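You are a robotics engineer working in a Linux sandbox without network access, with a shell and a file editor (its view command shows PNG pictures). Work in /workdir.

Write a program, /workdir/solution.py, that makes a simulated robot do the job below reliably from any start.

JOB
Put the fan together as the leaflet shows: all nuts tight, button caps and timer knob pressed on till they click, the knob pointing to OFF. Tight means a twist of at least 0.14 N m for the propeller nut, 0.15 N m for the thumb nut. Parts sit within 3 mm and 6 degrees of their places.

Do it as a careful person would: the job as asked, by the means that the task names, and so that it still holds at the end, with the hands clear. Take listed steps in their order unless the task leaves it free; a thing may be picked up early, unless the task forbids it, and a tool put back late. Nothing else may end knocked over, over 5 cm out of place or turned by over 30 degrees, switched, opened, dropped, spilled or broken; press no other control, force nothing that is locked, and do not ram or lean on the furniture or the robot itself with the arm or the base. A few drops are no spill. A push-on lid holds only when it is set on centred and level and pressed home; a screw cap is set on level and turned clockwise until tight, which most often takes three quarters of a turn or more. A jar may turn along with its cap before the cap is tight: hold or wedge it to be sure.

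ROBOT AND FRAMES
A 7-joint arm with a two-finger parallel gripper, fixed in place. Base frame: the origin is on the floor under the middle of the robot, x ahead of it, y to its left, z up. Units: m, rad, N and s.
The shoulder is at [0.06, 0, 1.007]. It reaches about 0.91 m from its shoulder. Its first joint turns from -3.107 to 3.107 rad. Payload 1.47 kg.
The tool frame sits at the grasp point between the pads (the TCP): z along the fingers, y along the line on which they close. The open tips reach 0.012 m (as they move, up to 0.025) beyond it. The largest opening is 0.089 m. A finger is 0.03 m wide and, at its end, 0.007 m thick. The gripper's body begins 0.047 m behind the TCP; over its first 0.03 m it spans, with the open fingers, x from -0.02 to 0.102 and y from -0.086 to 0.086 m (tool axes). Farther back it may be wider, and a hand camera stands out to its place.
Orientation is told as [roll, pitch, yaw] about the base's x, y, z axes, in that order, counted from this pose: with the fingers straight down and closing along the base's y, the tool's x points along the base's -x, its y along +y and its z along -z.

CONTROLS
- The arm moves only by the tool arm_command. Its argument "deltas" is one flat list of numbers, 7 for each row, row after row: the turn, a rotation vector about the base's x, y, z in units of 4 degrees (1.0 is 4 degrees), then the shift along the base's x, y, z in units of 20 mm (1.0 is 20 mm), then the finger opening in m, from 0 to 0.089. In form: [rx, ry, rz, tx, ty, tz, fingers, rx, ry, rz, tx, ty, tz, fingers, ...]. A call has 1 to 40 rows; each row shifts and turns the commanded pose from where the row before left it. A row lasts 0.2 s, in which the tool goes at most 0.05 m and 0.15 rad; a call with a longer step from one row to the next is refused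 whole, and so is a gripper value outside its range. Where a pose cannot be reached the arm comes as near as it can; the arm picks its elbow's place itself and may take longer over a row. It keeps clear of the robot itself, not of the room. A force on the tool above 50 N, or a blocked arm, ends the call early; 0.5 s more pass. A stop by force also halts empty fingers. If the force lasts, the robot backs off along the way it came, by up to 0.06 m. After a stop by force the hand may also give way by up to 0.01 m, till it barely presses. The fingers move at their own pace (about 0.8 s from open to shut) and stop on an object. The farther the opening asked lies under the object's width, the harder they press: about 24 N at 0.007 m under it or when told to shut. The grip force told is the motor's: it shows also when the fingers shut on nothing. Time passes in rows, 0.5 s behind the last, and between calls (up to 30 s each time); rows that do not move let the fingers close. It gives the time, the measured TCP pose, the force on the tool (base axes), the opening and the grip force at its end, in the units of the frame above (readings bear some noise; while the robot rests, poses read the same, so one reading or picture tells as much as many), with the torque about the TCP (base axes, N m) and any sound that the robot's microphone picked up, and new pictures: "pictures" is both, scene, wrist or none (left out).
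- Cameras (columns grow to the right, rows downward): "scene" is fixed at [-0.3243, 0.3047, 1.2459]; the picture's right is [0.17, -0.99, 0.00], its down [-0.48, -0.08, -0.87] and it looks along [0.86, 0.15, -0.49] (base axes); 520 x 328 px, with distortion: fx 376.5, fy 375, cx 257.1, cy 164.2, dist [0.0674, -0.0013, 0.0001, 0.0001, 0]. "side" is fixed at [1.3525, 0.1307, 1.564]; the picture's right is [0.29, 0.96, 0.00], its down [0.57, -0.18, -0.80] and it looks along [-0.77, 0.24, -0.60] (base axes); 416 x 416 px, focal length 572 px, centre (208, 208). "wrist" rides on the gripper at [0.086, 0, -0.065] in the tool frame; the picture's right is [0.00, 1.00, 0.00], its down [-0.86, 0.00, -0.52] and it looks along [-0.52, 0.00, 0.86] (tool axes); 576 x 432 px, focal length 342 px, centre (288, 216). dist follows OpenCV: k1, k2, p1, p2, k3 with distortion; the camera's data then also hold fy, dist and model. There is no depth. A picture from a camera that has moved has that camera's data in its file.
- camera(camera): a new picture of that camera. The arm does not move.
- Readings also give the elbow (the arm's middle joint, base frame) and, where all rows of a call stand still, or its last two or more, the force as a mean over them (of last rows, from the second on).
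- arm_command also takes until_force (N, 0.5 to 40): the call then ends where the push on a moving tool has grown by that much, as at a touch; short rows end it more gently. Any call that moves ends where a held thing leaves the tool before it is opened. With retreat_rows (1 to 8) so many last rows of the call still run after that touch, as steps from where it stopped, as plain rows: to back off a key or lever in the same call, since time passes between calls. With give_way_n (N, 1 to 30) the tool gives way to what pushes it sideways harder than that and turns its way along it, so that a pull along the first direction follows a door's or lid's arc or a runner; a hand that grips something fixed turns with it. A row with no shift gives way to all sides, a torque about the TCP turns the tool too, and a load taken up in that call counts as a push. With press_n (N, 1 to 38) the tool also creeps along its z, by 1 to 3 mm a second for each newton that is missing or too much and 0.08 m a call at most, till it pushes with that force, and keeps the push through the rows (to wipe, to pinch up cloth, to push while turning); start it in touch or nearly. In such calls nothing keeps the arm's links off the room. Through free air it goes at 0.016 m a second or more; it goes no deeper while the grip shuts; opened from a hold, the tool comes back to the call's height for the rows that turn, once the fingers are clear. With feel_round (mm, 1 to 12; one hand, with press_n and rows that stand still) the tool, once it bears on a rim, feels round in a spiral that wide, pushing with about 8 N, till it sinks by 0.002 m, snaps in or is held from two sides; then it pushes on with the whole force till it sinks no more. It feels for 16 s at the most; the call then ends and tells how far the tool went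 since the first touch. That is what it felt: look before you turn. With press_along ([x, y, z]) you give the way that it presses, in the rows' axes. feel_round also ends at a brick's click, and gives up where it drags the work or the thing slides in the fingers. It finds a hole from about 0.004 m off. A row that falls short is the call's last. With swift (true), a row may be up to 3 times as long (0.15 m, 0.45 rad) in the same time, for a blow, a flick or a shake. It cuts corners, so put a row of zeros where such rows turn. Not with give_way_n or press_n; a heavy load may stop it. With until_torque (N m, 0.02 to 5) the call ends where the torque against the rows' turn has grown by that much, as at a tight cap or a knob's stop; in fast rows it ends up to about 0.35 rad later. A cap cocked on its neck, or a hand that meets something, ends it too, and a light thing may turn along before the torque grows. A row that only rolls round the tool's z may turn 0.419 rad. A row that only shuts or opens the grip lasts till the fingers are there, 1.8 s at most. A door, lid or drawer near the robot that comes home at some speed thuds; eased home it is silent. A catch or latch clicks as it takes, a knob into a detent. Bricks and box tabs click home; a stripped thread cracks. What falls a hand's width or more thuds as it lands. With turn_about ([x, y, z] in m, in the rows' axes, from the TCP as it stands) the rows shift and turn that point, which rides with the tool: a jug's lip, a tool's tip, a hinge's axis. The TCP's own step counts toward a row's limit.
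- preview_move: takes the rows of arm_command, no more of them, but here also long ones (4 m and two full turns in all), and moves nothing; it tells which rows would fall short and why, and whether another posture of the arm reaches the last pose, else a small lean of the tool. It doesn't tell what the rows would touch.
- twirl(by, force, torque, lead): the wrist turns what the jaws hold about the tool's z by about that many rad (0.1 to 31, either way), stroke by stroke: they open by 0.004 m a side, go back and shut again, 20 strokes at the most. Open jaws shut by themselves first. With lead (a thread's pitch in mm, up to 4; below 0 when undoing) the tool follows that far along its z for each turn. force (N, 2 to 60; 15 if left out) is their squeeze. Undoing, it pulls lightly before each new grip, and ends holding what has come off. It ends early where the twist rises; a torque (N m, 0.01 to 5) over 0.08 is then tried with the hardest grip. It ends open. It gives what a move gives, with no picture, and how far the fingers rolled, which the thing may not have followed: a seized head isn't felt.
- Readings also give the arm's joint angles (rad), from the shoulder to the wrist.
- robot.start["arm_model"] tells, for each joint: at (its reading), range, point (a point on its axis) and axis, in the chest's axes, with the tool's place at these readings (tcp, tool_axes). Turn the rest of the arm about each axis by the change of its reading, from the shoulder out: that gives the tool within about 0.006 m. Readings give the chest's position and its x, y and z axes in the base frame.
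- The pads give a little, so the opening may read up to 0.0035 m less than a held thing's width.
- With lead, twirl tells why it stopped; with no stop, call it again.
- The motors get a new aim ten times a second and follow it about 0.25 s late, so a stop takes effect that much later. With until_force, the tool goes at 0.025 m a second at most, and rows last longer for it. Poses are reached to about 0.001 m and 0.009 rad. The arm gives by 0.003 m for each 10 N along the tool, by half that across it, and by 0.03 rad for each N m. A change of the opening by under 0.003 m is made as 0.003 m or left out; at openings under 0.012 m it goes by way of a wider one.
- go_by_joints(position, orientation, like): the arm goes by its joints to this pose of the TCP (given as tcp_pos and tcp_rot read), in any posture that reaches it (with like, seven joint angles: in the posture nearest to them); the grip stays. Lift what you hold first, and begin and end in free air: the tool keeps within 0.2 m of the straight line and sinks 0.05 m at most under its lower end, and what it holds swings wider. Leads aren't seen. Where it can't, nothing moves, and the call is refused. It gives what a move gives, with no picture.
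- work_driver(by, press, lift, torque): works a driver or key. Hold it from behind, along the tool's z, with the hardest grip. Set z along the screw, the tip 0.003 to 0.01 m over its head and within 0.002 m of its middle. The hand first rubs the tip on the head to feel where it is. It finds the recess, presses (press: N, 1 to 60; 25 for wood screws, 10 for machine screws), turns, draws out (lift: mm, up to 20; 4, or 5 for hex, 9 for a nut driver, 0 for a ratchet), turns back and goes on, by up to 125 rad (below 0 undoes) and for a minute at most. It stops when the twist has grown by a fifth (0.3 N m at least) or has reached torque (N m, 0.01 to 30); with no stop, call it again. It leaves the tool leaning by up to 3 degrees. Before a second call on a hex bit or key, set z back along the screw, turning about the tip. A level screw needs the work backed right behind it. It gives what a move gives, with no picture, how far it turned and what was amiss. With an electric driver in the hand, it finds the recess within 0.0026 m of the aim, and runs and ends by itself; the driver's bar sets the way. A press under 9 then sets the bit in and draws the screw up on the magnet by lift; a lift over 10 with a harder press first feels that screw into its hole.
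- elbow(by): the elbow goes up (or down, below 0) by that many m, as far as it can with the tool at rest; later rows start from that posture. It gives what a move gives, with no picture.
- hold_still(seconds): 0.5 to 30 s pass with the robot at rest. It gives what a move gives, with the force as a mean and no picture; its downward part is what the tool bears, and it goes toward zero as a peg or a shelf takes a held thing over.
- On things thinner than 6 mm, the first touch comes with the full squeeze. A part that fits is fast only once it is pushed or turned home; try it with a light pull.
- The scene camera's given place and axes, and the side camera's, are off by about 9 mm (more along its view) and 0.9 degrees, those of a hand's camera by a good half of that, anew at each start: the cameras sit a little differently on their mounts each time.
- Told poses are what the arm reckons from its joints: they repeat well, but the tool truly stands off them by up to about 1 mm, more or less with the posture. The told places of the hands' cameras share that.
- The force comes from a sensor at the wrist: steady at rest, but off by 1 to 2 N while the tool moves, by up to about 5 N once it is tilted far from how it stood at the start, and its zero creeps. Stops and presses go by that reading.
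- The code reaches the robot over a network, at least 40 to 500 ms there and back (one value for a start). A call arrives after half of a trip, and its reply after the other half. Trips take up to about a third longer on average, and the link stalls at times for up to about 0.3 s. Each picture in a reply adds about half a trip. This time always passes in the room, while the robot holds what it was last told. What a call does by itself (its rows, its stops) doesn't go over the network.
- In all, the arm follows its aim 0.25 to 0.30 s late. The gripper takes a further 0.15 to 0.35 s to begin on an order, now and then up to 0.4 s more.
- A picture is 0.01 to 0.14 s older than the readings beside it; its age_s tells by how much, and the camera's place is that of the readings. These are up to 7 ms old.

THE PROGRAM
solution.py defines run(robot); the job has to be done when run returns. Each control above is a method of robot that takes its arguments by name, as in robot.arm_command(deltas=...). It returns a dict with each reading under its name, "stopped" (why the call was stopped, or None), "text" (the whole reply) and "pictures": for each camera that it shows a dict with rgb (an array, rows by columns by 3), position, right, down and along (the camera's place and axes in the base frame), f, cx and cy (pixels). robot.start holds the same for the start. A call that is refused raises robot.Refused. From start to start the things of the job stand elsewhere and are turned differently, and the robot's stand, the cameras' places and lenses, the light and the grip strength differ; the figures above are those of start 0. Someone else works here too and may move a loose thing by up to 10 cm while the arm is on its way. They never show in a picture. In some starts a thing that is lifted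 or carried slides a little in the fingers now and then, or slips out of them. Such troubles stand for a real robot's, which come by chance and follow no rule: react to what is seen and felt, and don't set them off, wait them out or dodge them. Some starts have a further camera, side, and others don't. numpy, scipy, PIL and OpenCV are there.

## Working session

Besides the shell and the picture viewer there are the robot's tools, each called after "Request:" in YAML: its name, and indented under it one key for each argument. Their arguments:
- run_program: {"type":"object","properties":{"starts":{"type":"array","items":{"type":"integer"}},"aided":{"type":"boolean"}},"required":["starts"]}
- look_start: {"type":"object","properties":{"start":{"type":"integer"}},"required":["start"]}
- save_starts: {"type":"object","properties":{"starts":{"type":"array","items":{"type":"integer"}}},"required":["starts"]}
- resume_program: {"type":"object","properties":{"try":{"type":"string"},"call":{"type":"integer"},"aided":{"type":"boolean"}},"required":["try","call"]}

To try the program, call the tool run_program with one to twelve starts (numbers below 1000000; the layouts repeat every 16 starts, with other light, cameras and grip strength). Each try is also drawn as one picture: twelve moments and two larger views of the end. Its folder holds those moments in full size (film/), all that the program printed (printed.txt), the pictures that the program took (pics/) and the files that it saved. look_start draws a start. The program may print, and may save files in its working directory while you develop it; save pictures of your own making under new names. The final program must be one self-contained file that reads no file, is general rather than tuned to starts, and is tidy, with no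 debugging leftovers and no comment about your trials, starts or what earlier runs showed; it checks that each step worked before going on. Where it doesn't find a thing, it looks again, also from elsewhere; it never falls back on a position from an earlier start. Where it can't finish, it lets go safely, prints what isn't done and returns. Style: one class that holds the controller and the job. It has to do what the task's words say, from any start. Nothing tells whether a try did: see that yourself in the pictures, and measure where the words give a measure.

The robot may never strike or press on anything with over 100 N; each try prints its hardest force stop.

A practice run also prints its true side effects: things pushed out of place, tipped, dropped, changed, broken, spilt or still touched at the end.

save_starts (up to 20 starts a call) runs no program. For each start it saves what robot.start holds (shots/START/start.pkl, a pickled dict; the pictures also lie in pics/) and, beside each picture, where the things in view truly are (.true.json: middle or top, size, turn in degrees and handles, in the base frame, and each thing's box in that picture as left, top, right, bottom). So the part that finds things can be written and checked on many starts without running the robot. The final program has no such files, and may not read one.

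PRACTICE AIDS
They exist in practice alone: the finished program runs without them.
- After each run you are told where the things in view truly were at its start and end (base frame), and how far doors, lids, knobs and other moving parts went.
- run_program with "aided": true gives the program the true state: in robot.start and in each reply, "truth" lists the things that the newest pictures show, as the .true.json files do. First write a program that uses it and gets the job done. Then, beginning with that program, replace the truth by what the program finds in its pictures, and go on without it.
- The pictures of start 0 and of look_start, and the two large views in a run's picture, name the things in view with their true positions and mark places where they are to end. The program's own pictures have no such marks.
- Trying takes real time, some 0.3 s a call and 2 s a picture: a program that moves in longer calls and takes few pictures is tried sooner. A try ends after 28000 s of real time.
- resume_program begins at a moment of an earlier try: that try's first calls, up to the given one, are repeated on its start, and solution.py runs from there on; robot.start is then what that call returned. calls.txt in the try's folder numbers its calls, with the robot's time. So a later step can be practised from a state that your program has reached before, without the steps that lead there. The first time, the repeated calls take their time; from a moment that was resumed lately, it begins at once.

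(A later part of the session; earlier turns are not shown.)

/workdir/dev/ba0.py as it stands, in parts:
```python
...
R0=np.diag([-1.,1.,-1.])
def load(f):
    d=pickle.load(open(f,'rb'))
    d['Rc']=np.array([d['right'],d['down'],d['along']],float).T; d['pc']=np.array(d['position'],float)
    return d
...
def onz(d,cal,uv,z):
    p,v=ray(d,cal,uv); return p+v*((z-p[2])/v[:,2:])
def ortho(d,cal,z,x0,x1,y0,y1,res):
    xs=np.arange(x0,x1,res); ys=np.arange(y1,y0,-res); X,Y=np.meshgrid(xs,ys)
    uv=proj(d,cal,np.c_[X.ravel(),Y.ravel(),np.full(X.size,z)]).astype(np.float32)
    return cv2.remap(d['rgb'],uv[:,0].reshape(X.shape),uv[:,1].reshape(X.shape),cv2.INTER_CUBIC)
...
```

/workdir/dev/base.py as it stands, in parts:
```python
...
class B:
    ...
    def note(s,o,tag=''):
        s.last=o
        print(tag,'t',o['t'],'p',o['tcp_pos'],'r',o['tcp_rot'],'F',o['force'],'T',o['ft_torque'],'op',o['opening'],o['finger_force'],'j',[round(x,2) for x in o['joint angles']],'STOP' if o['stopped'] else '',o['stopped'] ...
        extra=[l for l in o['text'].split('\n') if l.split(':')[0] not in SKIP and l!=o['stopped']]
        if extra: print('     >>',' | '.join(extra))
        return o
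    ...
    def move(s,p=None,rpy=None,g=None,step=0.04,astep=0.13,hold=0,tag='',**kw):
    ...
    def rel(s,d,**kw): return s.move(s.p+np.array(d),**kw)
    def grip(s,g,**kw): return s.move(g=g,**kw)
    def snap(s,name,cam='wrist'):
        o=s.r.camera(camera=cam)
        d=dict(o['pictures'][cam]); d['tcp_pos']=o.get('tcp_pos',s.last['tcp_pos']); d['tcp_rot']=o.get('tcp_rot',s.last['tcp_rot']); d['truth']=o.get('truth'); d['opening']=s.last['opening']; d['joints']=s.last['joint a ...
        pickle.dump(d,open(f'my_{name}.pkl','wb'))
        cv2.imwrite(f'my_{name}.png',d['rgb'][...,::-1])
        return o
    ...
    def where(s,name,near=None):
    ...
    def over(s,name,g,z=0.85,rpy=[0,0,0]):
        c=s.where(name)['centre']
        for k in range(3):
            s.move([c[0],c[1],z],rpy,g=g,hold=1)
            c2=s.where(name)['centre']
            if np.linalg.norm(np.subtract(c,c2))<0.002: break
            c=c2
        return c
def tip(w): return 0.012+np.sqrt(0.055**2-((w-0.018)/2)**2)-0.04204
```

View /workdir/tmp/a.png

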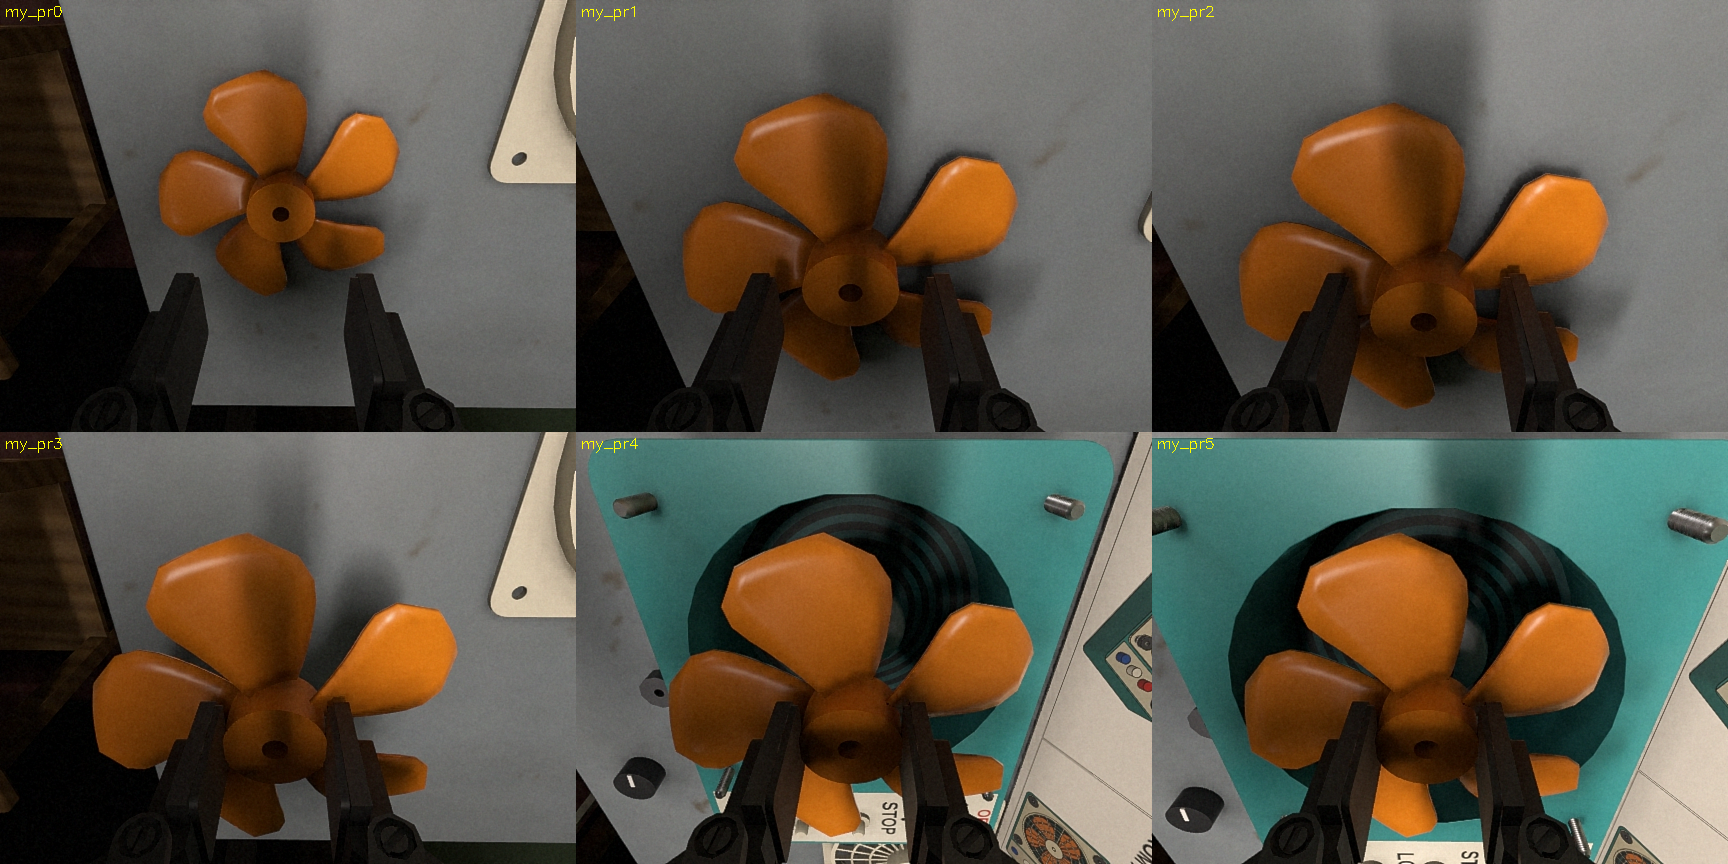

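Request:
resume_program:
  try: "008_start0"
  call: 40
  aided: true

```text
start 0: the program ran to its end; ended at 70 s after 6 calls; force stops 0; side effects: fan case is still touched; fan spacer is still touched; picture: runs/009_start0/film.png
truly, at the start (base frame, m): shaft spacer middle [0.297, 0.386, 0.745], turned 95.0 degrees; orange propeller middle [0.645, 0.419, 0.75], turned 39.0 degrees; front grille middle [0.55, 0.613, 0.757], turned 0.0 degrees; propeller nut middle [0.393, 0.44, 0.748], turned -11.0 degrees; thumb nut middle [0.141, 0.345, 0.751], turned -76.0 degrees; thumb nut middle [0.112, 0.423, 0.751], turned -170.0 degrees; thumb nut middle [0.336, 0.437, 0.751], turned 101.0 degrees; thumb nut middle [0.193, 0.384, 0.751], turned 174.0 degrees; red button cap middle [0.257, 0.37, 0.747], turned -173.0 degrees; white button cap middle [0.144, 0.483, 0.747], turned 65.0 degrees; blue button cap middle [0.469, 0.465, 0.747], turned 134.0 degrees; timer knob middle [0.438, 0.382, 0.749], turned 83.0 degrees; fan housing middle [0.313, 0.565, 0.781], turned 0.0 degrees; filler cap middle [0.045, 0.41, 0.748], turned 0.0 degrees; smoke cap middle [0.09, 0.49, 0.754], turned 0.0 degrees
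truly, at the end (base frame, m): shaft spacer middle [0.285, 0.566, 0.773], turned 111.0 degrees; orange propeller middle [0.648, 0.421, 0.75], turned 36.0 degrees; front grille middle [0.55, 0.613, 0.757], turned 0.0 degrees; propeller nut middle [0.393, 0.44, 0.748], turned -11.0 degrees; thumb nut middle [0.141, 0.345, 0.751], turned -76.0 degrees; thumb nut middle [0.112, 0.423, 0.751], turned -170.0 degrees; thumb nut middle [0.336, 0.437, 0.751], turned 101.0 degrees; thumb nut middle [0.193, 0.384, 0.751], turned 174.0 degrees; red button cap middle [0.257, 0.37, 0.747], turned -173.0 degrees; white button cap middle [0.144, 0.483, 0.747], turned 65.0 degrees; blue button cap middle [0.469, 0.465, 0.747], turned 134.0 degrees; timer knob middle [0.438, 0.382, 0.749], turned 83.0 degrees; fan housing middle [0.313, 0.565, 0.781], turned 0.0 degrees; glass chimney middle [0.095, 0.63, 0.802], turned 0.0 degrees; smoke cap middle [0.09, 0.49, 0.754], turned 0.0 degrees; leaflet middle [0.384, 0.795, 0.873], turned 0.0 degrees
feel t 68.3 p [0.284, 0.5661, 0.7934] r [-0.005, 0.0, -0.024] F [0.3, -2.9, 1.9] T [-0.02, 0.02, -0.01] op 0.0204 22.4 j [0.98, 0.69, 0.27, 1.6, -0.23, 0.89, -1.78] STOP stopped in row 3: it sank and bears again, or is held from two sides; the commanded pose is now the measured one
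     >> mean force: [-0.21, -2.14, 7.51] | the tool went since the first touch: [-0.0014, -0.0005, -0.0095]
   truth {'name': 'orange propeller', 'centre': [0.648, 0.421, 0.75], 'size': [0.134, 0.132, 0.02], 'yaw': 36.0, 'tilt': 0, 'foot_top_z': [0.74, 0.76]}
down t 69.8 p [0.2835, 0.5663, 0.7934] r [-0.007, 0.0, -0.026] F [-0.1, -2.4, 0.9] T [-0.08, 0.01, 0.01] op 0.0204 2.0 j [0.98, 0.69, 0.27, 1.6, -0.23, 0.89, -1.78] STOP stopped in row 1: the force on the tool changed by as much as was asked; the commanded pose now lies on the row's line, as far along as the tool got
   truth {'name': 'orange propeller', 'centre': [0.648, 0.421, 0.75], 'size': [0.134, 0.132, 0.02], 'yaw': 36.0, 'tilt': 0, 'foot_top_z': [0.74, 0.76]}
```

View /workdir/runs/009_start0/film.png

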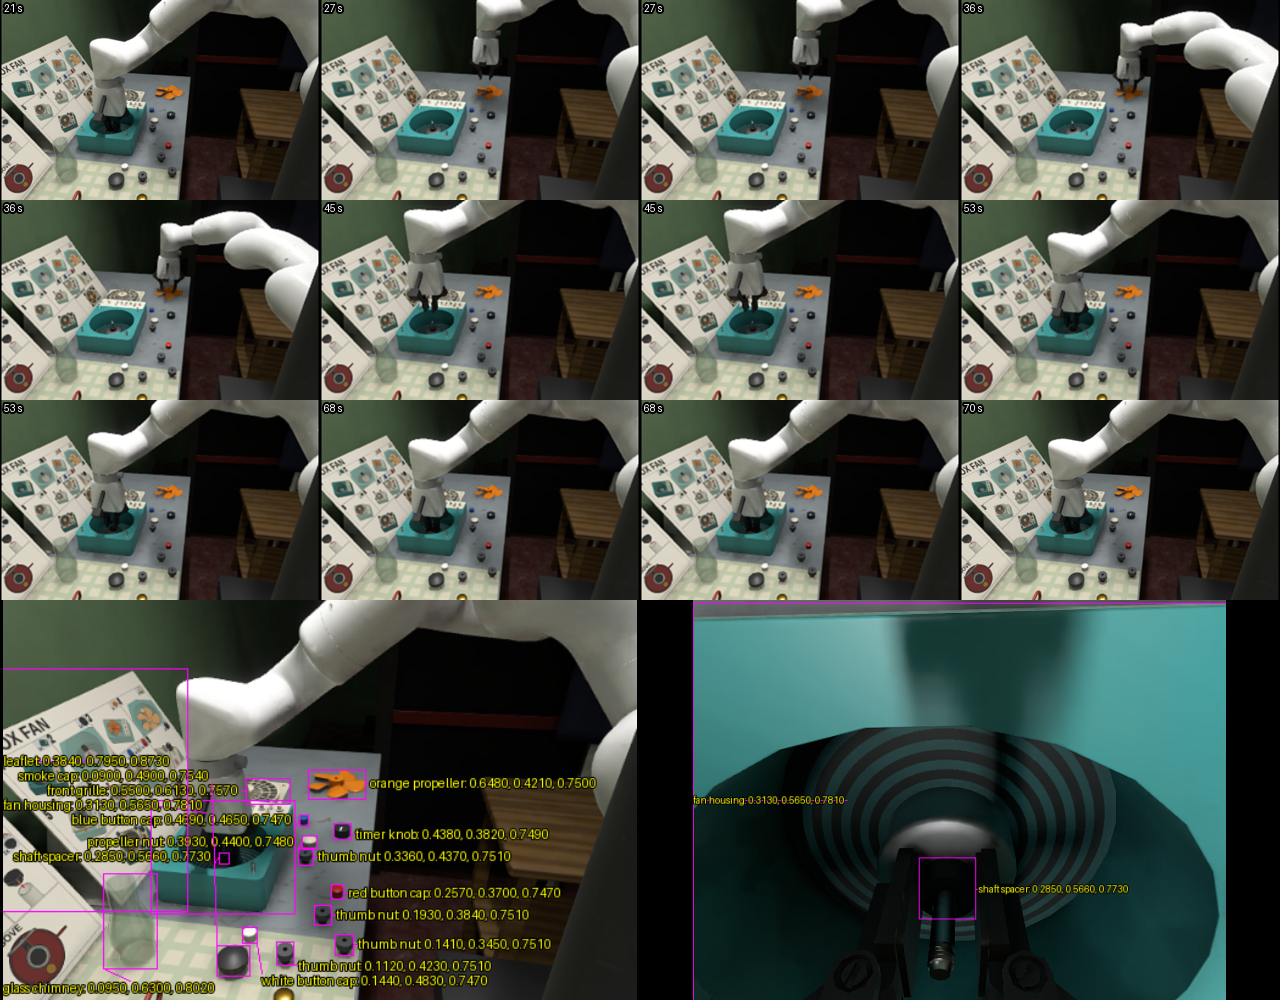

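```bash
cd /workdir/runs/009_start0; cat calls.txt | tail -30 | tr '\n' ';'; ls pics; echo; cat ../008_start0/calls.txt | tail -30 | tr '\n' ';'
```

```text
17 21.5 s camera;18 23.1 s arm_command;19 24.4 s arm_command;20 24.6 s camera;21 27.1 s arm_command;22 27.2 s camera;23 29.1 s arm_command;24 29.2 s camera;25 29.5 s camera;26 31.1 s arm_command;27 31.2 s camera;28 35.7 s arm_command;29 35.9 s camera;30 36.9 s arm_command;31 38.8 s arm_command;32 40.2 s arm_command;33 40.4 s camera;34 40.6 s camera;35 44.6 s arm_command;36 44.7 s camera;37 45.0 s camera;38 52.6 s arm_command;39 52.8 s camera;40 53.0 s camera;41 68.3 s arm_command;42 68.5 s camera;43 68.7 s camera;44 69.8 s arm_command;45 69.9 s camera;46 70.2 s camera;050_wrist.json
050_wrist.png
053_wrist.json
053_wrist.png
054_wrist.json
054_wrist.png
056_wrist.json
056_wrist.png
057_wrist.json
057_wrist.png

11 12.4 s camera;12 14.1 s arm_command;13 14.2 s camera;14 19.9 s arm_command;15 20.1 s camera;16 21.3 s hold_still;17 21.5 s camera;18 23.1 s arm_command;19 24.4 s arm_command;20 24.6 s camera;21 27.1 s arm_command;22 27.2 s camera;23 29.1 s arm_command;24 29.2 s camera;25 29.5 s camera;26 31.1 s arm_command;27 31.2 s camera;28 35.7 s arm_command;29 35.9 s camera;30 36.9 s arm_command;31 38.8 s arm_command;32 40.1 s arm_command;33 40.3 s camera;34 40.5 s camera;35 43.7 s arm_command;36 43.8 s camera;37 44.1 s camera;38 48.2 s arm_command;39 48.4 s camera;40 48.6 s camera;
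```

```bash
cd /workdir; cat > tmp/q.py <<'E'
import sys; sys.path.insert(0,'dev')
from ba0 import *
cal=np.load('tmp/cal0.npy')
print(onz(load('runs/008_start0/my_pr0.pkl'),cal,(280.5,214),0.76))
print(onz(load('runs/008_start0/my_pr1.pkl'),cal,(274,292.5),0.76))
print(onz(load('runs/005_start0/my_prop1.pkl'),cal,(275.5,232),0.76))
d=load('runs/005_start0/my_grille1.pkl')
print(onz(d,cal,[(267.5,49),(157,233.5),(319.5,308),(463,189.5)],0.743))
ims=[ortho(d,cal,z,0.45,0.65,0.51,0.71,0.0003) for z in (0.743,0.769)]
cv2.imwrite('tmp/a.png',np.hstack(ims)[...,::-1])
E
python3 tmp/q.py
cat > dev/p1.py <<'E'
def run(robot):
    b=B(robot)
    S=[0.2852,0.5652]
    b.grip(0.032,hold=1)
    b.move(S+[0.88])
    b.move([0.55,0.42,0.88])
    for k in range(3):
        c=b.over('orange propeller',0.05,z=0.84)
        c=np.array(c[:2])+HUB
        b.move([c[0],c[1],0.79],step=0.02,hold=1)
        b.move([c[0],c[1],0.7775],step=0.005,until_force=3)
        b.grip(0.02,hold=2)
        b.move([c[0],c[1],0.83],hold=1,step=0.02)
        if b.last['opening']>0.03: break
    b.move([0.55,0.42,0.87])
    b.move(S+[0.87],hold=1); b.snap('pr4')
    b.where('orange propeller')
    b.rel([0,0,-0.06],step=0.002,until_force=4,tag='down'); b.snap('pr5')
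    if b.p[2]>0.83:
        b.move(hold=2,press_n=10,feel_round=5,tag='feel')
        b.rel([0,0,-0.035],step=0.002,until_force=4,tag='down'); b.snap('b')
    b.where('orange propeller')
    b.grip(0.046,hold=1)
    b.move(S+[0.88],hold=1); b.snap('c')
    b.move([0.35,0.44,0.88])
    for k in range(3):
        c=b.over('propeller nut',0.045,z=0.85)
        b.move([c[0],c[1],0.744+tip(0.028)],step=0.02,hold=1)
        b.grip(0.015,hold=2)
        b.move([c[0],c[1],0.87],hold=1,step=0.02)
        if b.last['opening']>0.02: break
    b.snap('n0')
    b.move(S+[0.87],hold=1)
    b.move(S+[0.84],hold=1)
    b.rel([0,0,-0.025],step=0.001,until_force=3,tag='down'); b.snap('n1')
    b.where('propeller nut')
    b.note(robot.twirl(by=12,lead=1.25,torque=0.2),'twirl'); b.where('propeller nut');b.where('orange propeller'); b.snap('n2')
E

```

```text
[[0.64498638 0.41676915 0.76      ]]
[[0.64478723 0.41652579 0.76      ]]
[[0.64454973 0.41704054 0.76      ]]
[[0.47857239 0.54159347 0.743     ]
 [0.62064815 0.54196956 0.743     ]
 [0.62191948 0.6850846  0.743     ]
 [0.47692829 0.68547023 0.743     ]]
```

View /workdir/tmp/a.png

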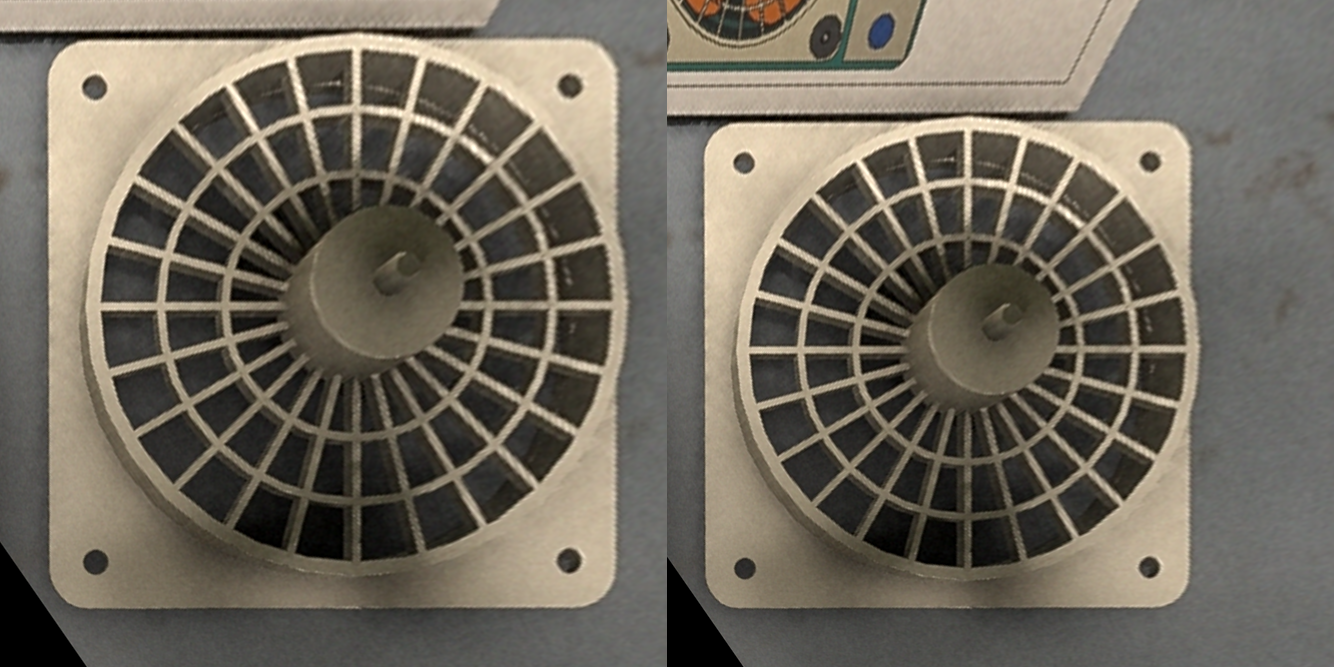

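```bash
cd /workdir; (cat dev/base.py; echo "HUB=np.array([0,-0.0022])"; cat dev/p1.py) > solution.py
```

```text
(no output)
```

Request:
resume_program:
  try: "007_start0"
  call: 17
  aided: true

```text
start 0: the program ran to its end; ended at 118 s after 52 calls; force stops 3, the hardest at 50 N; side effects: none; picture: runs/010_start0/film.png
truly, at the start (base frame, m): shaft spacer middle [0.297, 0.386, 0.745], turned 95.0 degrees; orange propeller middle [0.645, 0.419, 0.75], turned 39.0 degrees; front grille middle [0.55, 0.613, 0.757], turned 0.0 degrees; propeller nut middle [0.393, 0.44, 0.748], turned -11.0 degrees; thumb nut middle [0.141, 0.345, 0.751], turned -76.0 degrees; thumb nut middle [0.112, 0.423, 0.751], turned -170.0 degrees; thumb nut middle [0.336, 0.437, 0.751], turned 101.0 degrees; thumb nut middle [0.193, 0.384, 0.751], turned 174.0 degrees; red button cap middle [0.257, 0.37, 0.747], turned -173.0 degrees; white button cap middle [0.144, 0.483, 0.747], turned 65.0 degrees; blue button cap middle [0.469, 0.465, 0.747], turned 134.0 degrees; timer knob middle [0.438, 0.382, 0.749], turned 83.0 degrees; fan housing middle [0.313, 0.565, 0.781], turned 0.0 degrees; filler cap middle [0.045, 0.41, 0.748], turned 0.0 degrees; smoke cap middle [0.09, 0.49, 0.754], turned 0.0 degrees
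truly, at the end (base frame, m): shaft spacer middle [0.284, 0.569, 0.773], turned 98.0 degrees; orange propeller middle [0.283, 0.571, 0.788], turned 51.0 degrees; front grille middle [0.55, 0.613, 0.757], turned 0.0 degrees; propeller nut middle [0.394, 0.446, 0.748], turned -9.0 degrees; thumb nut middle [0.141, 0.345, 0.751], turned -76.0 degrees; thumb nut middle [0.112, 0.423, 0.751], turned -170.0 degrees; thumb nut middle [0.336, 0.437, 0.751], turned 101.0 degrees; thumb nut middle [0.193, 0.384, 0.751], turned 174.0 degrees; red button cap middle [0.257, 0.37, 0.747], turned -173.0 degrees; white button cap middle [0.144, 0.483, 0.747], turned 65.0 degrees; blue button cap middle [0.469, 0.465, 0.747], turned 134.0 degrees; timer knob middle [0.438, 0.382, 0.749], turned 83.0 degrees; fan housing middle [0.311, 0.57, 0.781], turned 2.0 degrees; glass chimney middle [0.095, 0.63, 0.802], turned 0.0 degrees; smoke cap middle [0.09, 0.49, 0.754], turned 0.0 degrees; leaflet middle [0.384, 0.795, 0.873], turned 0.0 degrees
[0.394, 0.446, 0.748], 'size': [0.028, 0.028, 0.016], 'yaw': -9.0, 'tilt': 0, 'foot_top_z': [0.74, 0.755]}
 t 76.5 p [0.3961, 0.4541, 0.7977] r [0.038, -0.014, 0.005] F [-1.7, -8.0, 5.3] T [0.21, 0.09, 0.09] op 0.0463 0.1 j [0.71, 0.52, 0.24, 1.88, -0.16, 0.72, -2.11] STOP stopped in row 6: the force on the tool passed its limit at 50 N (the readings are from after the stop); the commanded pose is now the measured one
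     >> stops so far: 3, the hardest at 50 N
 t 78.4 p [0.396, 0.4575, 0.7965] r [0.03, -0.014, 0.005] F [-0.2, 0.1, -0.2] T [-0.02, -0.02, 0.01] op 0.0153 0.1 j [0.72, 0.53, 0.24, 1.86, -0.17, 0.74, -2.1]  
     >> mean force: [-0.39, -2.06, 1.41] | stops so far: 3, the hardest at 50 N
 t 80.1 p [0.3938, 0.4495, 0.869] r [0.03, -0.016, 0.005] F [0.0, 0.1, 0.0] T [-0.01, 0.01, 0.01] op 0.0153 0.0 j [0.68, 0.39, 0.28, 1.84, -0.13, 0.89, -2.13]  
     >> stops so far: 3, the hardest at 50 N
 t 82.3 p [0.2845, 0.5681, 0.8685] r [0.03, -0.014, 0.007] F [0.0, 0.1, -0.1] T [-0.02, 0.0, 0.01] op 0.0153 0.0 j [0.93, 0.57, 0.33, 1.59, -0.21, 0.99, -1.82]  
     >> stops so far: 3, the hardest at 50 N
 t 83.4 p [0.2844, 0.5681, 0.8381] r [0.03, -0.014, 0.005] F [0.0, 0.1, -0.1] T [-0.01, -0.01, 0.0] op 0.0153 0.1 j [0.93, 0.61, 0.33, 1.62, -0.23, 0.92, -1.81]  
     >> stops so far: 3, the hardest at 50 N
down t 87.8 p [0.2851, 0.5683, 0.8235] r [0.03, -0.014, 0.005] F [0.2, 0.4, 0.3] T [-0.07, 0.02, 0.0] op 0.0153 0.0 j [0.96, 0.63, 0.29, 1.63, -0.22, 0.89, -1.82] STOP stopped in row 19: the force on the tool changed by as much as was asked; the commanded pose now lies on the row's line, as far along as the tool got
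     >> stops so far: 3, the hardest at 50 N
   truth {'name': 'propeller nut', 'centre': [0.394, 0.446, 0.748], 'size': [0.028, 0.028, 0.016], 'yaw': -9.0, 'tilt': 0, 'foot_top_z': [0.74, 0.755]}
twirl t 117.2 p [0.2835, 0.5686, 0.8247] r [-0.023, 0.016, -3.121] F [0.2, 0.2, -0.4] T [-0.03, 0.03, 0.01] op 0.0144 0.0 j [1.28, 0.61, -0.11, 1.62, 0.07, 0.88, 1.13] STOP it turns too hard, or the strokes slip, at about 0.12 N m
     >> mean force: [0.14, 0.15, -0.27] | stops so far: 3, the hardest at 50 N | fingers rolled: 5.707 | strokes: 4
   truth {'name': 'propeller nut', 'centre': [0.394, 0.446, 0.748], 'size': [0.028, 0.028, 0.016], 'yaw': -9.0, 'tilt': 0, 'foot_top_z': [0.74, 0.755]}
   truth {'name': 'orange propeller', 'centre': [0.283, 0.571, 0.788], 'size': [0.134, 0.132, 0.02], 'yaw': 51.0, 'tilt': 0, 'foot_top_z': [0.778, 0.798]}
```

```bash
cd /workdir; cat > dev/log.sh <<'E'
d=$(ls -d /workdir/runs/* | tail -1); echo $d; cut -c1-${1:-330} $d/printed.txt | sed 's/; the commanded pose now lies on the row.s line, as far along as the tool got//; s/the force on the tool changed by as much as was asked/force/'
E
bash dev/log.sh
```

```text
/workdir/runs/010_start0
 t 23.1 p [0.2853, 0.5652, 0.7947] r [0.005, -0.003, -0.002] F [0.2, -0.1, -0.1] T [0.02, 0.04, 0.01] op 0.0321 0.1 j [1.03, 0.67, 0.19, 1.62, -0.16, 0.86, -1.85]  
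     >> mean force: [0.16, 0.07, 0.02]
 t 24.4 p [0.2849, 0.565, 0.8801] r [0.002, -0.002, -0.002] F [-0.1, 0.3, -0.2] T [-0.03, -0.03, 0.0] op 0.0321 0.0 j [1.01, 0.55, 0.23, 1.55, -0.14, 1.05, -1.86]  
 t 26.7 p [0.5491, 0.4204, 0.88] r [0.004, 0.0, 0.0] F [0.0, 0.4, -0.3] T [-0.04, 0.01, 0.0] op 0.0321 0.1 j [0.61, 0.69, 0.14, 1.32, -0.09, 1.14, -2.38]  
   truth {'name': 'orange propeller', 'centre': [0.645, 0.419, 0.75], 'size': [0.134, 0.132, 0.02], 'yaw': 39.0, 'tilt': 0, 'foot_top_z': [0.74, 0.76]}
 t 28.7 p [0.6449, 0.4176, 0.8402] r [-0.004, 0.004, 0.0] F [0.3, 0.2, -0.4] T [-0.04, 0.06, 0.0] op 0.05 0.0 j [0.6, 1.26, 0.1, 0.41, -0.1, 1.47, -2.5]  
   truth {'name': 'orange propeller', 'centre': [0.645, 0.419, 0.75], 'size': [0.134, 0.132, 0.02], 'yaw': 39.0, 'tilt': 0, 'foot_top_z': [0.74, 0.76]}
 t 30.5 p [0.6446, 0.4162, 0.7903] r [-0.002, 0.004, 0.0] F [0.1, 0.2, -0.4] T [-0.02, 0.02, 0.0] op 0.05 0.0 j [0.58, 1.21, 0.1, 0.66, -0.1, 1.28, -2.49]  
 t 31.8 p [0.6445, 0.4161, 0.7776] r [-0.002, 0.004, 0.0] F [0.2, 0.0, 0.3] T [0.0, 0.03, 0.01] op 0.05 0.1 j [0.58, 1.22, 0.1, 0.68, -0.1, 1.25, -2.49]  
 t 33.7 p [0.6446, 0.4161, 0.7777] r [-0.002, 0.004, 0.0] F [0.2, 0.1, 0.2] T [0.02, 0.04, 0.01] op 0.0356 23.3 j [0.58, 1.22, 0.1, 0.68, -0.1, 1.25, -2.49]  
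     >> mean force: [0.24, 0.21, 0.27]
 t 35.2 p [0.6449, 0.4162, 0.8306] r [-0.002, 0.002, 0.0] F [0.1, 0.2, -0.2] T [-0.03, 0.02, 0.01] op 0.0356 24.0 j [0.58, 1.19, 0.11, 0.57, -0.1, 1.38, -2.49]  
 t 36.6 p [0.5494, 0.4192, 0.8699] r [-0.002, 0.004, 0.0] F [0.2, 0.4, -0.6] T [-0.07, 0.04, 0.0] op 0.0356 23.9 j [0.6, 0.7, 0.15, 1.33, -0.11, 1.12, -2.37]  
 t 39.1 p [0.2842, 0.5649, 0.8699] r [-0.002, 0.004, 0.0] F [0.1, 0.3, -0.7] T [-0.04, 0.03, 0.01] op 0.0356 24.0 j [0.99, 0.57, 0.25, 1.56, -0.15, 1.04, -1.86]  
   truth {'name': 'orange propeller', 'centre': [0.286, 0.566, 0.842], 'size': [0.134, 0.132, 0.02], 'yaw': 39.0, 'tilt': 0, 'foot_top_z': [0.832, 0.852]}
down t 44.3 p [0.2842, 0.5651, 0.8357] r [-0.002, 0.004, 0.0] F [-0.4, 0.4, 0.0] T [-0.04, 0.04, 0.0] op 0.0356 24.4 j [1.02, 0.61, 0.21, 1.59, -0.14, 0.96, -1.86] STOP stopped in row 20: force
feel t 51.6 p [0.2836, 0.5648, 0.8157] r [0.012, -0.005, 0.002] F [-0.3, 0.3, 1.3] T [-0.05, 0.05, 0.01] op 0.0356 23.6 j [1.02, 0.63, 0.22, 1.63, -0.16, 0.89, -1.85] STOP stopped in row 3: it sank and bears again, or is held from two sides; the commanded pose is now the measured one
     >> mean force: [-1.02, -0.69, 5.98] | the tool went since the first touch: [-0.0006, -0.0009, -0.0199]
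down t 52.9 p [0.2837, 0.5649, 0.8157] r [0.012, -0.005, 0.002] F [0.1, 0.0, 0.6] T [-0.03, 0.06, 0.01] op 0.0356 24.4 j [1.01, 0.63, 0.22, 1.63, -0.17, 0.89, -1.85] STOP stopped in row 3: force
   truth {'name': 'orange propeller', 'centre': [0.285, 0.567, 0.788], 'size': [0.134, 0.132, 0.02], 'yaw': 39.0, 'tilt': 1, 'foot_top_z': [0.777, 0.799]}
 t 55.0 p [0.2837, 0.5649, 0.8157] r [0.012, -0.005, 0.002] F [0.3, 0.2, 0.0] T [-0.03, 0.04, 0.01] op 0.0461 0.1 j [1.01, 0.63, 0.22, 1.63, -0.17, 0.89, -1.85]  
     >> mean force: [0.33, 0.2, -0.03]
 t 56.3 p [0.2857, 0.5652, 0.8803] r [0.014, -0.005, 0.002] F [0.2, 0.2, 0.3] T [-0.02, 0.03, 0.01] op 0.0461 0.1 j [1.0, 0.55, 0.24, 1.56, -0.15, 1.03, -1.86]  
 t 58.1 p [0.3499, 0.4399, 0.88] r [0.014, -0.003, 0.004] F [-0.1, -0.1, -0.4] T [0.01, -0.01, 0.02] op 0.0461 0.0 j [0.77, 0.28, 0.24, 1.96, -0.08, 0.9, -2.1]  
   truth {'name': 'propeller nut', 'centre': [0.393, 0.44, 0.748], 'size': [0.028, 0.028, 0.016], 'yaw': -11.0, 'tilt': 0, 'foot_top_z': [0.74, 0.755]}
 t 59.6 p [0.3935, 0.4402, 0.85] r [0.003, 0.002, 0.005] F [0.3, 0.2, 0.0] T [-0.04, 0.03, 0.02] op 0.0461 0.1 j [0.73, 0.41, 0.21, 1.86, -0.1, 0.88, -2.15]  
   truth {'name': 'propeller nut', 'centre': [0.393, 0.44, 0.748], 'size': [0.028, 0.028, 0.016], 'yaw': -11.0, 'tilt': 0, 'foot_top_z': [0.74, 0.755]}
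 t 61.7 p [0.3963, 0.4505, 0.7989] r [0.049, -0.018, 0.012] F [0.6, -8.2, 4.3] T [0.11, -0.05, 0.05] op 0.0452 0.1 j [0.76, 0.5, 0.18, 1.9, -0.11, 0.7, -2.16] STOP stopped in row 6: the force on the tool passed its limit at 50 N (the readings are from after the stop); the commanded pose is now the measured one
     >> stops so far: 1, the hardest at 50 N
 t 63.6 p [0.3935, 0.4543, 0.7989] r [0.045, -0.018, 0.01] F [0.3, 0.4, -0.5] T [-0.05, 0.04, 0.01] op 0.0148 0.1 j [0.77, 0.51, 0.18, 1.89, -0.11, 0.71, -2.15]  
     >> mean force: [0.49, -1.93, 0.83] | stops so far: 1, the hardest at 50 N
 t 65.3 p [0.3905, 0.4444, 0.8701] r [0.044, -0.016, 0.011] F [0.1, 0.2, -0.2] T [-0.03, 0.0, 0.01] op 0.0148 0.0 j [0.73, 0.36, 0.21, 1.89, -0.08, 0.86, -2.17]  
     >> stops so far: 1, the hardest at 50 N
   truth {'name': 'propeller nut', 'centre': [0.393, 0.44, 0.748], 'size': [0.028, 0.028, 0.016], 'yaw': -11.0, 'tilt': 0, 'foot_top_z': [0.74, 0.755]}
 t 67.2 p [0.3903, 0.444, 0.8499] r [-0.007, 0.005, 0.001] F [0.2, 0.3, 0.1] T [-0.04, 0.03, 0.01] op 0.0448 0.0 j [0.75, 0.42, 0.2, 1.84, -0.11, 0.9, -2.14]  
     >> stops so far: 1, the hardest at 50 N
   truth {'name': 'propeller nut', 'centre': [0.393, 0.44, 0.748], 'size': [0.028, 0.028, 0.016], 'yaw': -11.0, 'tilt': 0, 'foot_top_z': [0.74, 0.755]}
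 t 69.4 p [0.3913, 0.4456, 0.7869] r [0.044, -0.012, 0.014] F [-10.2, -16.8, 32.6] T [1.32, -0.08, 0.38] op 0.0433 0.0 j [0.73, 0.52, 0.21, 1.92, -0.14, 0.68, -2.14]  
     >> stops so far: 1, the hardest at 50 N
 t 70.6 p [0.3923, 0.4476, 0.7848] r [0.04, -0.011, 0.009] F [-0.1, -0.4, -0.4] T [0.04, 0.0, 0.01] op 0.0216 0.1 j [0.73, 0.52, 0.21, 1.91, -0.14, 0.68, -2.13] STOP stopped in row 1: the force on the tool passed its limit at 50 N (the readings are from after the stop); the commanded pose is now the measured one
     >> mean force: [-9.82, -16.29, 32.71] | stops so far: 2, the hardest at 50 N
 t 72.5 p [0.3933, 0.44, 0.8709] r [0.039, -0.012, 0.009] F [0.1, 0.3, -0.4] T [-0.04, 0.02, 0.01] op 0.0148 0.1 j [0.69, 0.36, 0.25, 1.89, -0.1, 0.87, -2.17]  
     >> stops so far: 2, the hardest at 50 N
   truth {'name': 'propeller nut', 'centre': [0.394, 0.446, 0.748], 'size': [0.028, 0.028, 0.016], 'yaw': -9.0, 'tilt': 0, 'foot_top_z': [0.74, 0.755]}
 t 74.4 p [0.3945, 0.4466, 0.8497] r [-0.002, 0.001, -0.004] F [-0.3, 0.4, -0.1] T [-0.06, -0.05, 0.02] op 0.0448 0.1 j [0.71, 0.43, 0.24, 1.83, -0.13, 0.9, -2.12]  
     >> stops so far: 2, the hardest at 50 N
   truth {'name': 'propeller nut', 'centre': [0.394, 0.446, 0.748], 'size': [0.028, 0.028, 0.016], 'yaw': -9.0, 'tilt': 0, 'foot_top_z': [0.74, 0.755]}
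 t 76.5 p [0.3961, 0.4541, 0.7977] r [0.038, -0.014, 0.005] F [-1.7, -8.0, 5.3] T [0.21, 0.09, 0.09] op 0.0463 0.1 j [0.71, 0.52, 0.24, 1.88, -0.16, 0.72, -2.11] STOP stopped in row 6: the force on the tool passed its limit at 50 N (the readings are from after the stop); the commanded pose is now the measured one
     >> stops so far: 3, the hardest at 50 N
 t 78.4 p [0.396, 0.4575, 0.7965] r [0.03, -0.014, 0.005] F [-0.2, 0.1, -0.2] T [-0.02, -0.02, 0.01] op 0.0153 0.1 j [0.72, 0.53, 0.24, 1.86, -0.17, 0.74, -2.1]  
     >> mean force: [-0.39, -2.06, 1.41] | stops so far: 3, the hardest at 50 N
 t 80.1 p [0.3938, 0.4495, 0.869] r [0.03, -0.016, 0.005] F [0.0, 0.1, 0.0] T [-0.01, 0.01, 0.01] op 0.0153 0.0 j [0.68, 0.39, 0.28, 1.84, -0.13, 0.89, -2.13]  
     >> stops so far: 3, the hardest at 50 N
 t 82.3 p [0.2845, 0.5681, 0.8685] r [0.03, -0.014, 0.007] F [0.0, 0.1, -0.1] T [-0.02, 0.0, 0.01] op 0.0153 0.0 j [0.93, 0.57, 0.33, 1.59, -0.21, 0.99, -1.82]  
     >> stops so far: 3, the hardest at 50 N
 t 83.4 p [0.2844, 0.5681, 0.8381] r [0.03, -0.014, 0.005] F [0.0, 0.1, -0.1] T [-0.01, -0.01, 0.0] op 0.0153 0.1 j [0.93, 0.61, 0.33, 1.62, -0.23, 0.92, -1.81]  
     >> stops so far: 3, the hardest at 50 N
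down t 87.8 p [0.2851, 0.5683, 0.8235] r [0.03, -0.014, 0.005] F [0.2, 0.4, 0.3] T [-0.07, 0.02, 0.0] op 0.0153 0.0 j [0.96, 0.63, 0.29, 1.63, -0.22, 0.89, -1.82] STOP stopped in row 19: force
     >> stops so far: 3, the hardest at 50 N
   truth {'name': 'propeller nut', 'centre': [0.394, 0.446, 0.748], 'size': [0.028, 0.028, 0.016], 'yaw': -9.0, 'tilt': 0, 'foot_top_z': [0.74, 0.755]}
twirl t 117.2 p [0.2835, 0.5686, 0.8247] r [-0.023, 0.016, -3.121] F [0.2, 0.2, -0.4] T [-0.03, 0.03, 0.01] op 0.0144 0.0 j [1.28, 0.61, -0.11, 1.62, 0.07, 0.88, 1.13] STOP it turns too hard, or the strokes slip, at about 0.12 N m
     >> mean force: [0.14, 0.15, -0.27] | stops so far: 3, the hardest at 50 N | fingers rolled: 5.707 | strokes: 4
   truth {'name': 'propeller nut', 'centre': [0.394, 0.446, 0.748], 'size': [0.028, 0.028, 0.016], 'yaw': -9.0, 'tilt': 0, 'foot_top_z': [0.74, 0.755]}
   truth {'name': 'orange propeller', 'centre': [0.283, 0.571, 0.788], 'size': [0.134, 0.132, 0.02], 'yaw': 51.0, 'tilt': 0, 'foot_top_z': [0.778, 0.798]}
```

```bash
cd /workdir; python3 -c "
import pickle
for i in range(16):
    s=pickle.load(open(f'shots/{i}/start.pkl','rb')); p=s['pictures']['scene']; print(i,p['position'],p['along'],p['f'])
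"
```

```text
0 [-0.3243  0.3047  1.2459] [ 0.8612  0.1472 -0.4865] 376.5
1 [-0.3414  0.1568  1.1645] [ 0.8185  0.4534 -0.3528] 401.6
2 [-0.4841  0.3131  1.1333] [ 0.9311  0.1229 -0.3433] 433.1
3 [1.145  0.1414 1.167 ] [-0.8759  0.3026 -0.3758] 367.5
4 [-0.4209  0.3443  1.1857] [ 0.9033  0.1468 -0.403 ] 378.0
5 [-0.1388 -0.1125  1.2553] [ 0.6919  0.5791 -0.4311] 433.1
6 [-0.4576  0.0913  1.2636] [ 0.8271  0.3921 -0.4028] 433.1
7 [ 1.0926 -0.0635  1.0499] [-0.7991  0.5682 -0.1962] 433.1
8 [ 1.0216 -0.1926  1.1365] [-0.6738  0.6857 -0.2753] 433.1
9 [-0.7681  0.1041  1.2747] [ 0.9147  0.2219 -0.3377] 433.1
10 [-0.3831  0.267   1.139 ] [ 0.9198  0.1979 -0.3388] 384.2
11 [ 1.033  -0.1545  1.2325] [-0.716   0.5659 -0.4088] 404.0
12 [-0.6916  0.003   1.176 ] [ 0.887   0.3938 -0.2411] 433.1
13 [-0.8708  0.0047  1.3589] [ 0.8575  0.3615 -0.3662] 433.1
14 [ 1.0656 -0.2188  1.0785] [-0.7655  0.5988 -0.2355] 433.1
15 [1.1631 0.1788 1.0537] [-0.9007  0.3723 -0.2239] 411.3
```

```bash
cd /workdir; cat > dev/p1.py <<'E'
def run(robot):
    b=B(robot)
    c=robot.start['pictures']['scene']; az=np.arctan2(c['along'][1],c['along'][0])
    P=np.array(c['position'])+0.45*np.array([np.cos(az),np.sin(az),0]); P[2]=0.93
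    b.move([0.5,0.2,1.0],[0,0,0])
    y0=az-np.pi
    b.move(P,[0,0,y0],hold=1); b.snap('g0','scene')
    b.grip(0.03,hold=1); b.snap('g1','scene')
    b.move(P,[0,0,y0-np.pi/2],hold=1); b.snap('g2','scene')
    b.move(P,[0,0,y0-np.pi],hold=1); b.snap('g3','scene')
E
cat dev/base.py dev/p1.py > solution.py
```

```text
(no output)
```

Request:
run_program:
  starts: [7]

```text
start 7: the program ran to its end; ended at 15 s after 9 calls; force stops 0; side effects: none; picture: runs/011_start7/film.png
truly, at the start (base frame, m): shaft spacer middle [0.192, 0.488, 0.745], turned 169.0 degrees; orange propeller middle [0.63, 0.429, 0.75], turned 1.0 degrees; front grille middle [0.595, 0.606, 0.757], turned -3.0 degrees; propeller nut middle [0.474, 0.362, 0.748], turned 142.0 degrees; thumb nut middle [0.227, 0.353, 0.751], turned 170.0 degrees; thumb nut middle [0.267, 0.415, 0.751], turned 71.0 degrees; thumb nut middle [0.378, 0.375, 0.751], turned 13.0 degrees; thumb nut middle [0.327, 0.344, 0.751], turned -41.0 degrees; red button cap middle [0.394, 0.425, 0.747], turned 150.0 degrees; white button cap middle [0.624, 0.335, 0.747], turned 107.0 degrees; blue button cap middle [0.182, 0.388, 0.747], turned -56.0 degrees; timer knob middle [0.513, 0.431, 0.749], turned 115.0 degrees; smoke cap middle [0.14, 0.49, 0.754], turned 0.0 degrees; glass chimney middle [0.145, 0.63, 0.802], turned 0.0 degrees; filler cap middle [0.095, 0.41, 0.748], turned 0.0 degrees; cork seal middle [0.025, 0.41, 0.744], turned 0.0 degrees
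truly, at the end (base frame, m): shaft spacer middle [0.192, 0.488, 0.745], turned 169.0 degrees; orange propeller middle [0.63, 0.429, 0.75], turned 1.0 degrees; front grille middle [0.595, 0.606, 0.757], turned -3.0 degrees; propeller nut middle [0.474, 0.362, 0.748], turned 142.0 degrees; thumb nut middle [0.227, 0.353, 0.751], turned 170.0 degrees; thumb nut middle [0.267, 0.415, 0.751], turned 71.0 degrees; thumb nut middle [0.378, 0.375, 0.751], turned 13.0 degrees; thumb nut middle [0.327, 0.344, 0.751], turned -41.0 degrees; red button cap middle [0.394, 0.425, 0.747], turned 150.0 degrees; white button cap middle [0.624, 0.335, 0.747], turned 107.0 degrees; blue button cap middle [0.182, 0.388, 0.747], turned -56.0 degrees; timer knob middle [0.513, 0.431, 0.749], turned 115.0 degrees
 t 3.0 p [0.4999, 0.2004, 1.0] r [0.0, 0.002, 0.0] F [0.0, 0.1, 0.1] T [-0.01, -0.02, 0.01] op 0.0887 0.1 j [0.86, 0.03, -0.44, 1.91, 0.02, 1.2, -2.73]  
 t 5.0 p [0.7249, 0.1972, 0.9292] r [0.0, 0.0, -0.618] F [0.3, -0.3, -0.1] T [0.04, 0.03, -0.01] op 0.0887 0.0 j [0.46, 0.99, -0.46, 0.72, 0.38, 1.5, -2.36]  
 t 7.1 p [0.7249, 0.1978, 0.93] r [0.002, -0.002, -0.616] F [-0.1, -0.4, 0.1] T [0.06, -0.03, 0.0] op 0.0301 0.1 j [0.46, 0.98, -0.46, 0.72, 0.38, 1.49, -2.36]  
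     >> mean force: [-0.06, -0.25, 0.12]
 t 10.8 p [0.7248, 0.1978, 0.9303] r [0.003, 0.0, -2.187] F [-0.1, -0.4, -0.2] T [0.06, 0.0, 0.0] op 0.0301 0.1 j [0.53, 1.03, -0.67, 0.7, 0.56, 1.53, -0.84]  
 t 14.5 p [0.725, 0.1975, 0.9299] r [0.002, 0.0, 2.524] F [0.0, 0.1, 0.0] T [0.0, 0.01, 0.0] op 0.0301 0.1 j [0.55, 1.06, -0.78, 0.68, 0.66, 1.57, 0.71]
```

```bash
cd /workdir; cat > tmp/q.py <<'E'
import sys,glob; sys.path.insert(0,'dev')
from ba0 import *
r=sorted(glob.glob('runs/*'))[-1]
ims=[]
for n,ax in [('g0',1),('g1',1),('g2',0),('g3',1)]:
    d=load(f'{r}/my_{n}.pkl'); Rt=Rot.from_euler('xyz',d['tcp_rot']).as_matrix()@R0
    u=np.arange(-0.12,0.12,0.0005); z=np.arange(-0.25,0.05,0.0005); U,Z=np.meshgrid(u,z)
    X=np.array(d['tcp_pos'])+U.reshape(-1,1)*Rt[:,ax]+Z.reshape(-1,1)*Rt[:,2]
    q=(X-d['pc'])@d['Rc']; xy=q[:,:2]/q[:,2:]; r2=(xy**2).sum(1,keepdims=True); k=d.get('dist',[0,0])
    uv=(xy*(1+k[0]*r2+k[1]*r2*r2)*[d['f'],d.get('fy',d['f'])]+[d['cx'],d['cy']]).astype(np.float32)
    im=cv2.remap(d['rgb'],uv[:,0].reshape(U.shape),uv[:,1].reshape(U.shape),cv2.INTER_CUBIC)
    im=(255*(im/255.)**0.6).astype(np.uint8)
    for i in range(0,600,40): im[i+20,::3]=(255,255,0)
    for i in range(0,480,40): im[::3,i]=(255,255,0)
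    im[500]=(255,0,0); im[:,240]=(255,0,0)
    ims.append(im)
cv2.imwrite('tmp/a.png',np.hstack(ims)[...,::-1])
E
python3 tmp/q.py
```

```text
(no output)
```

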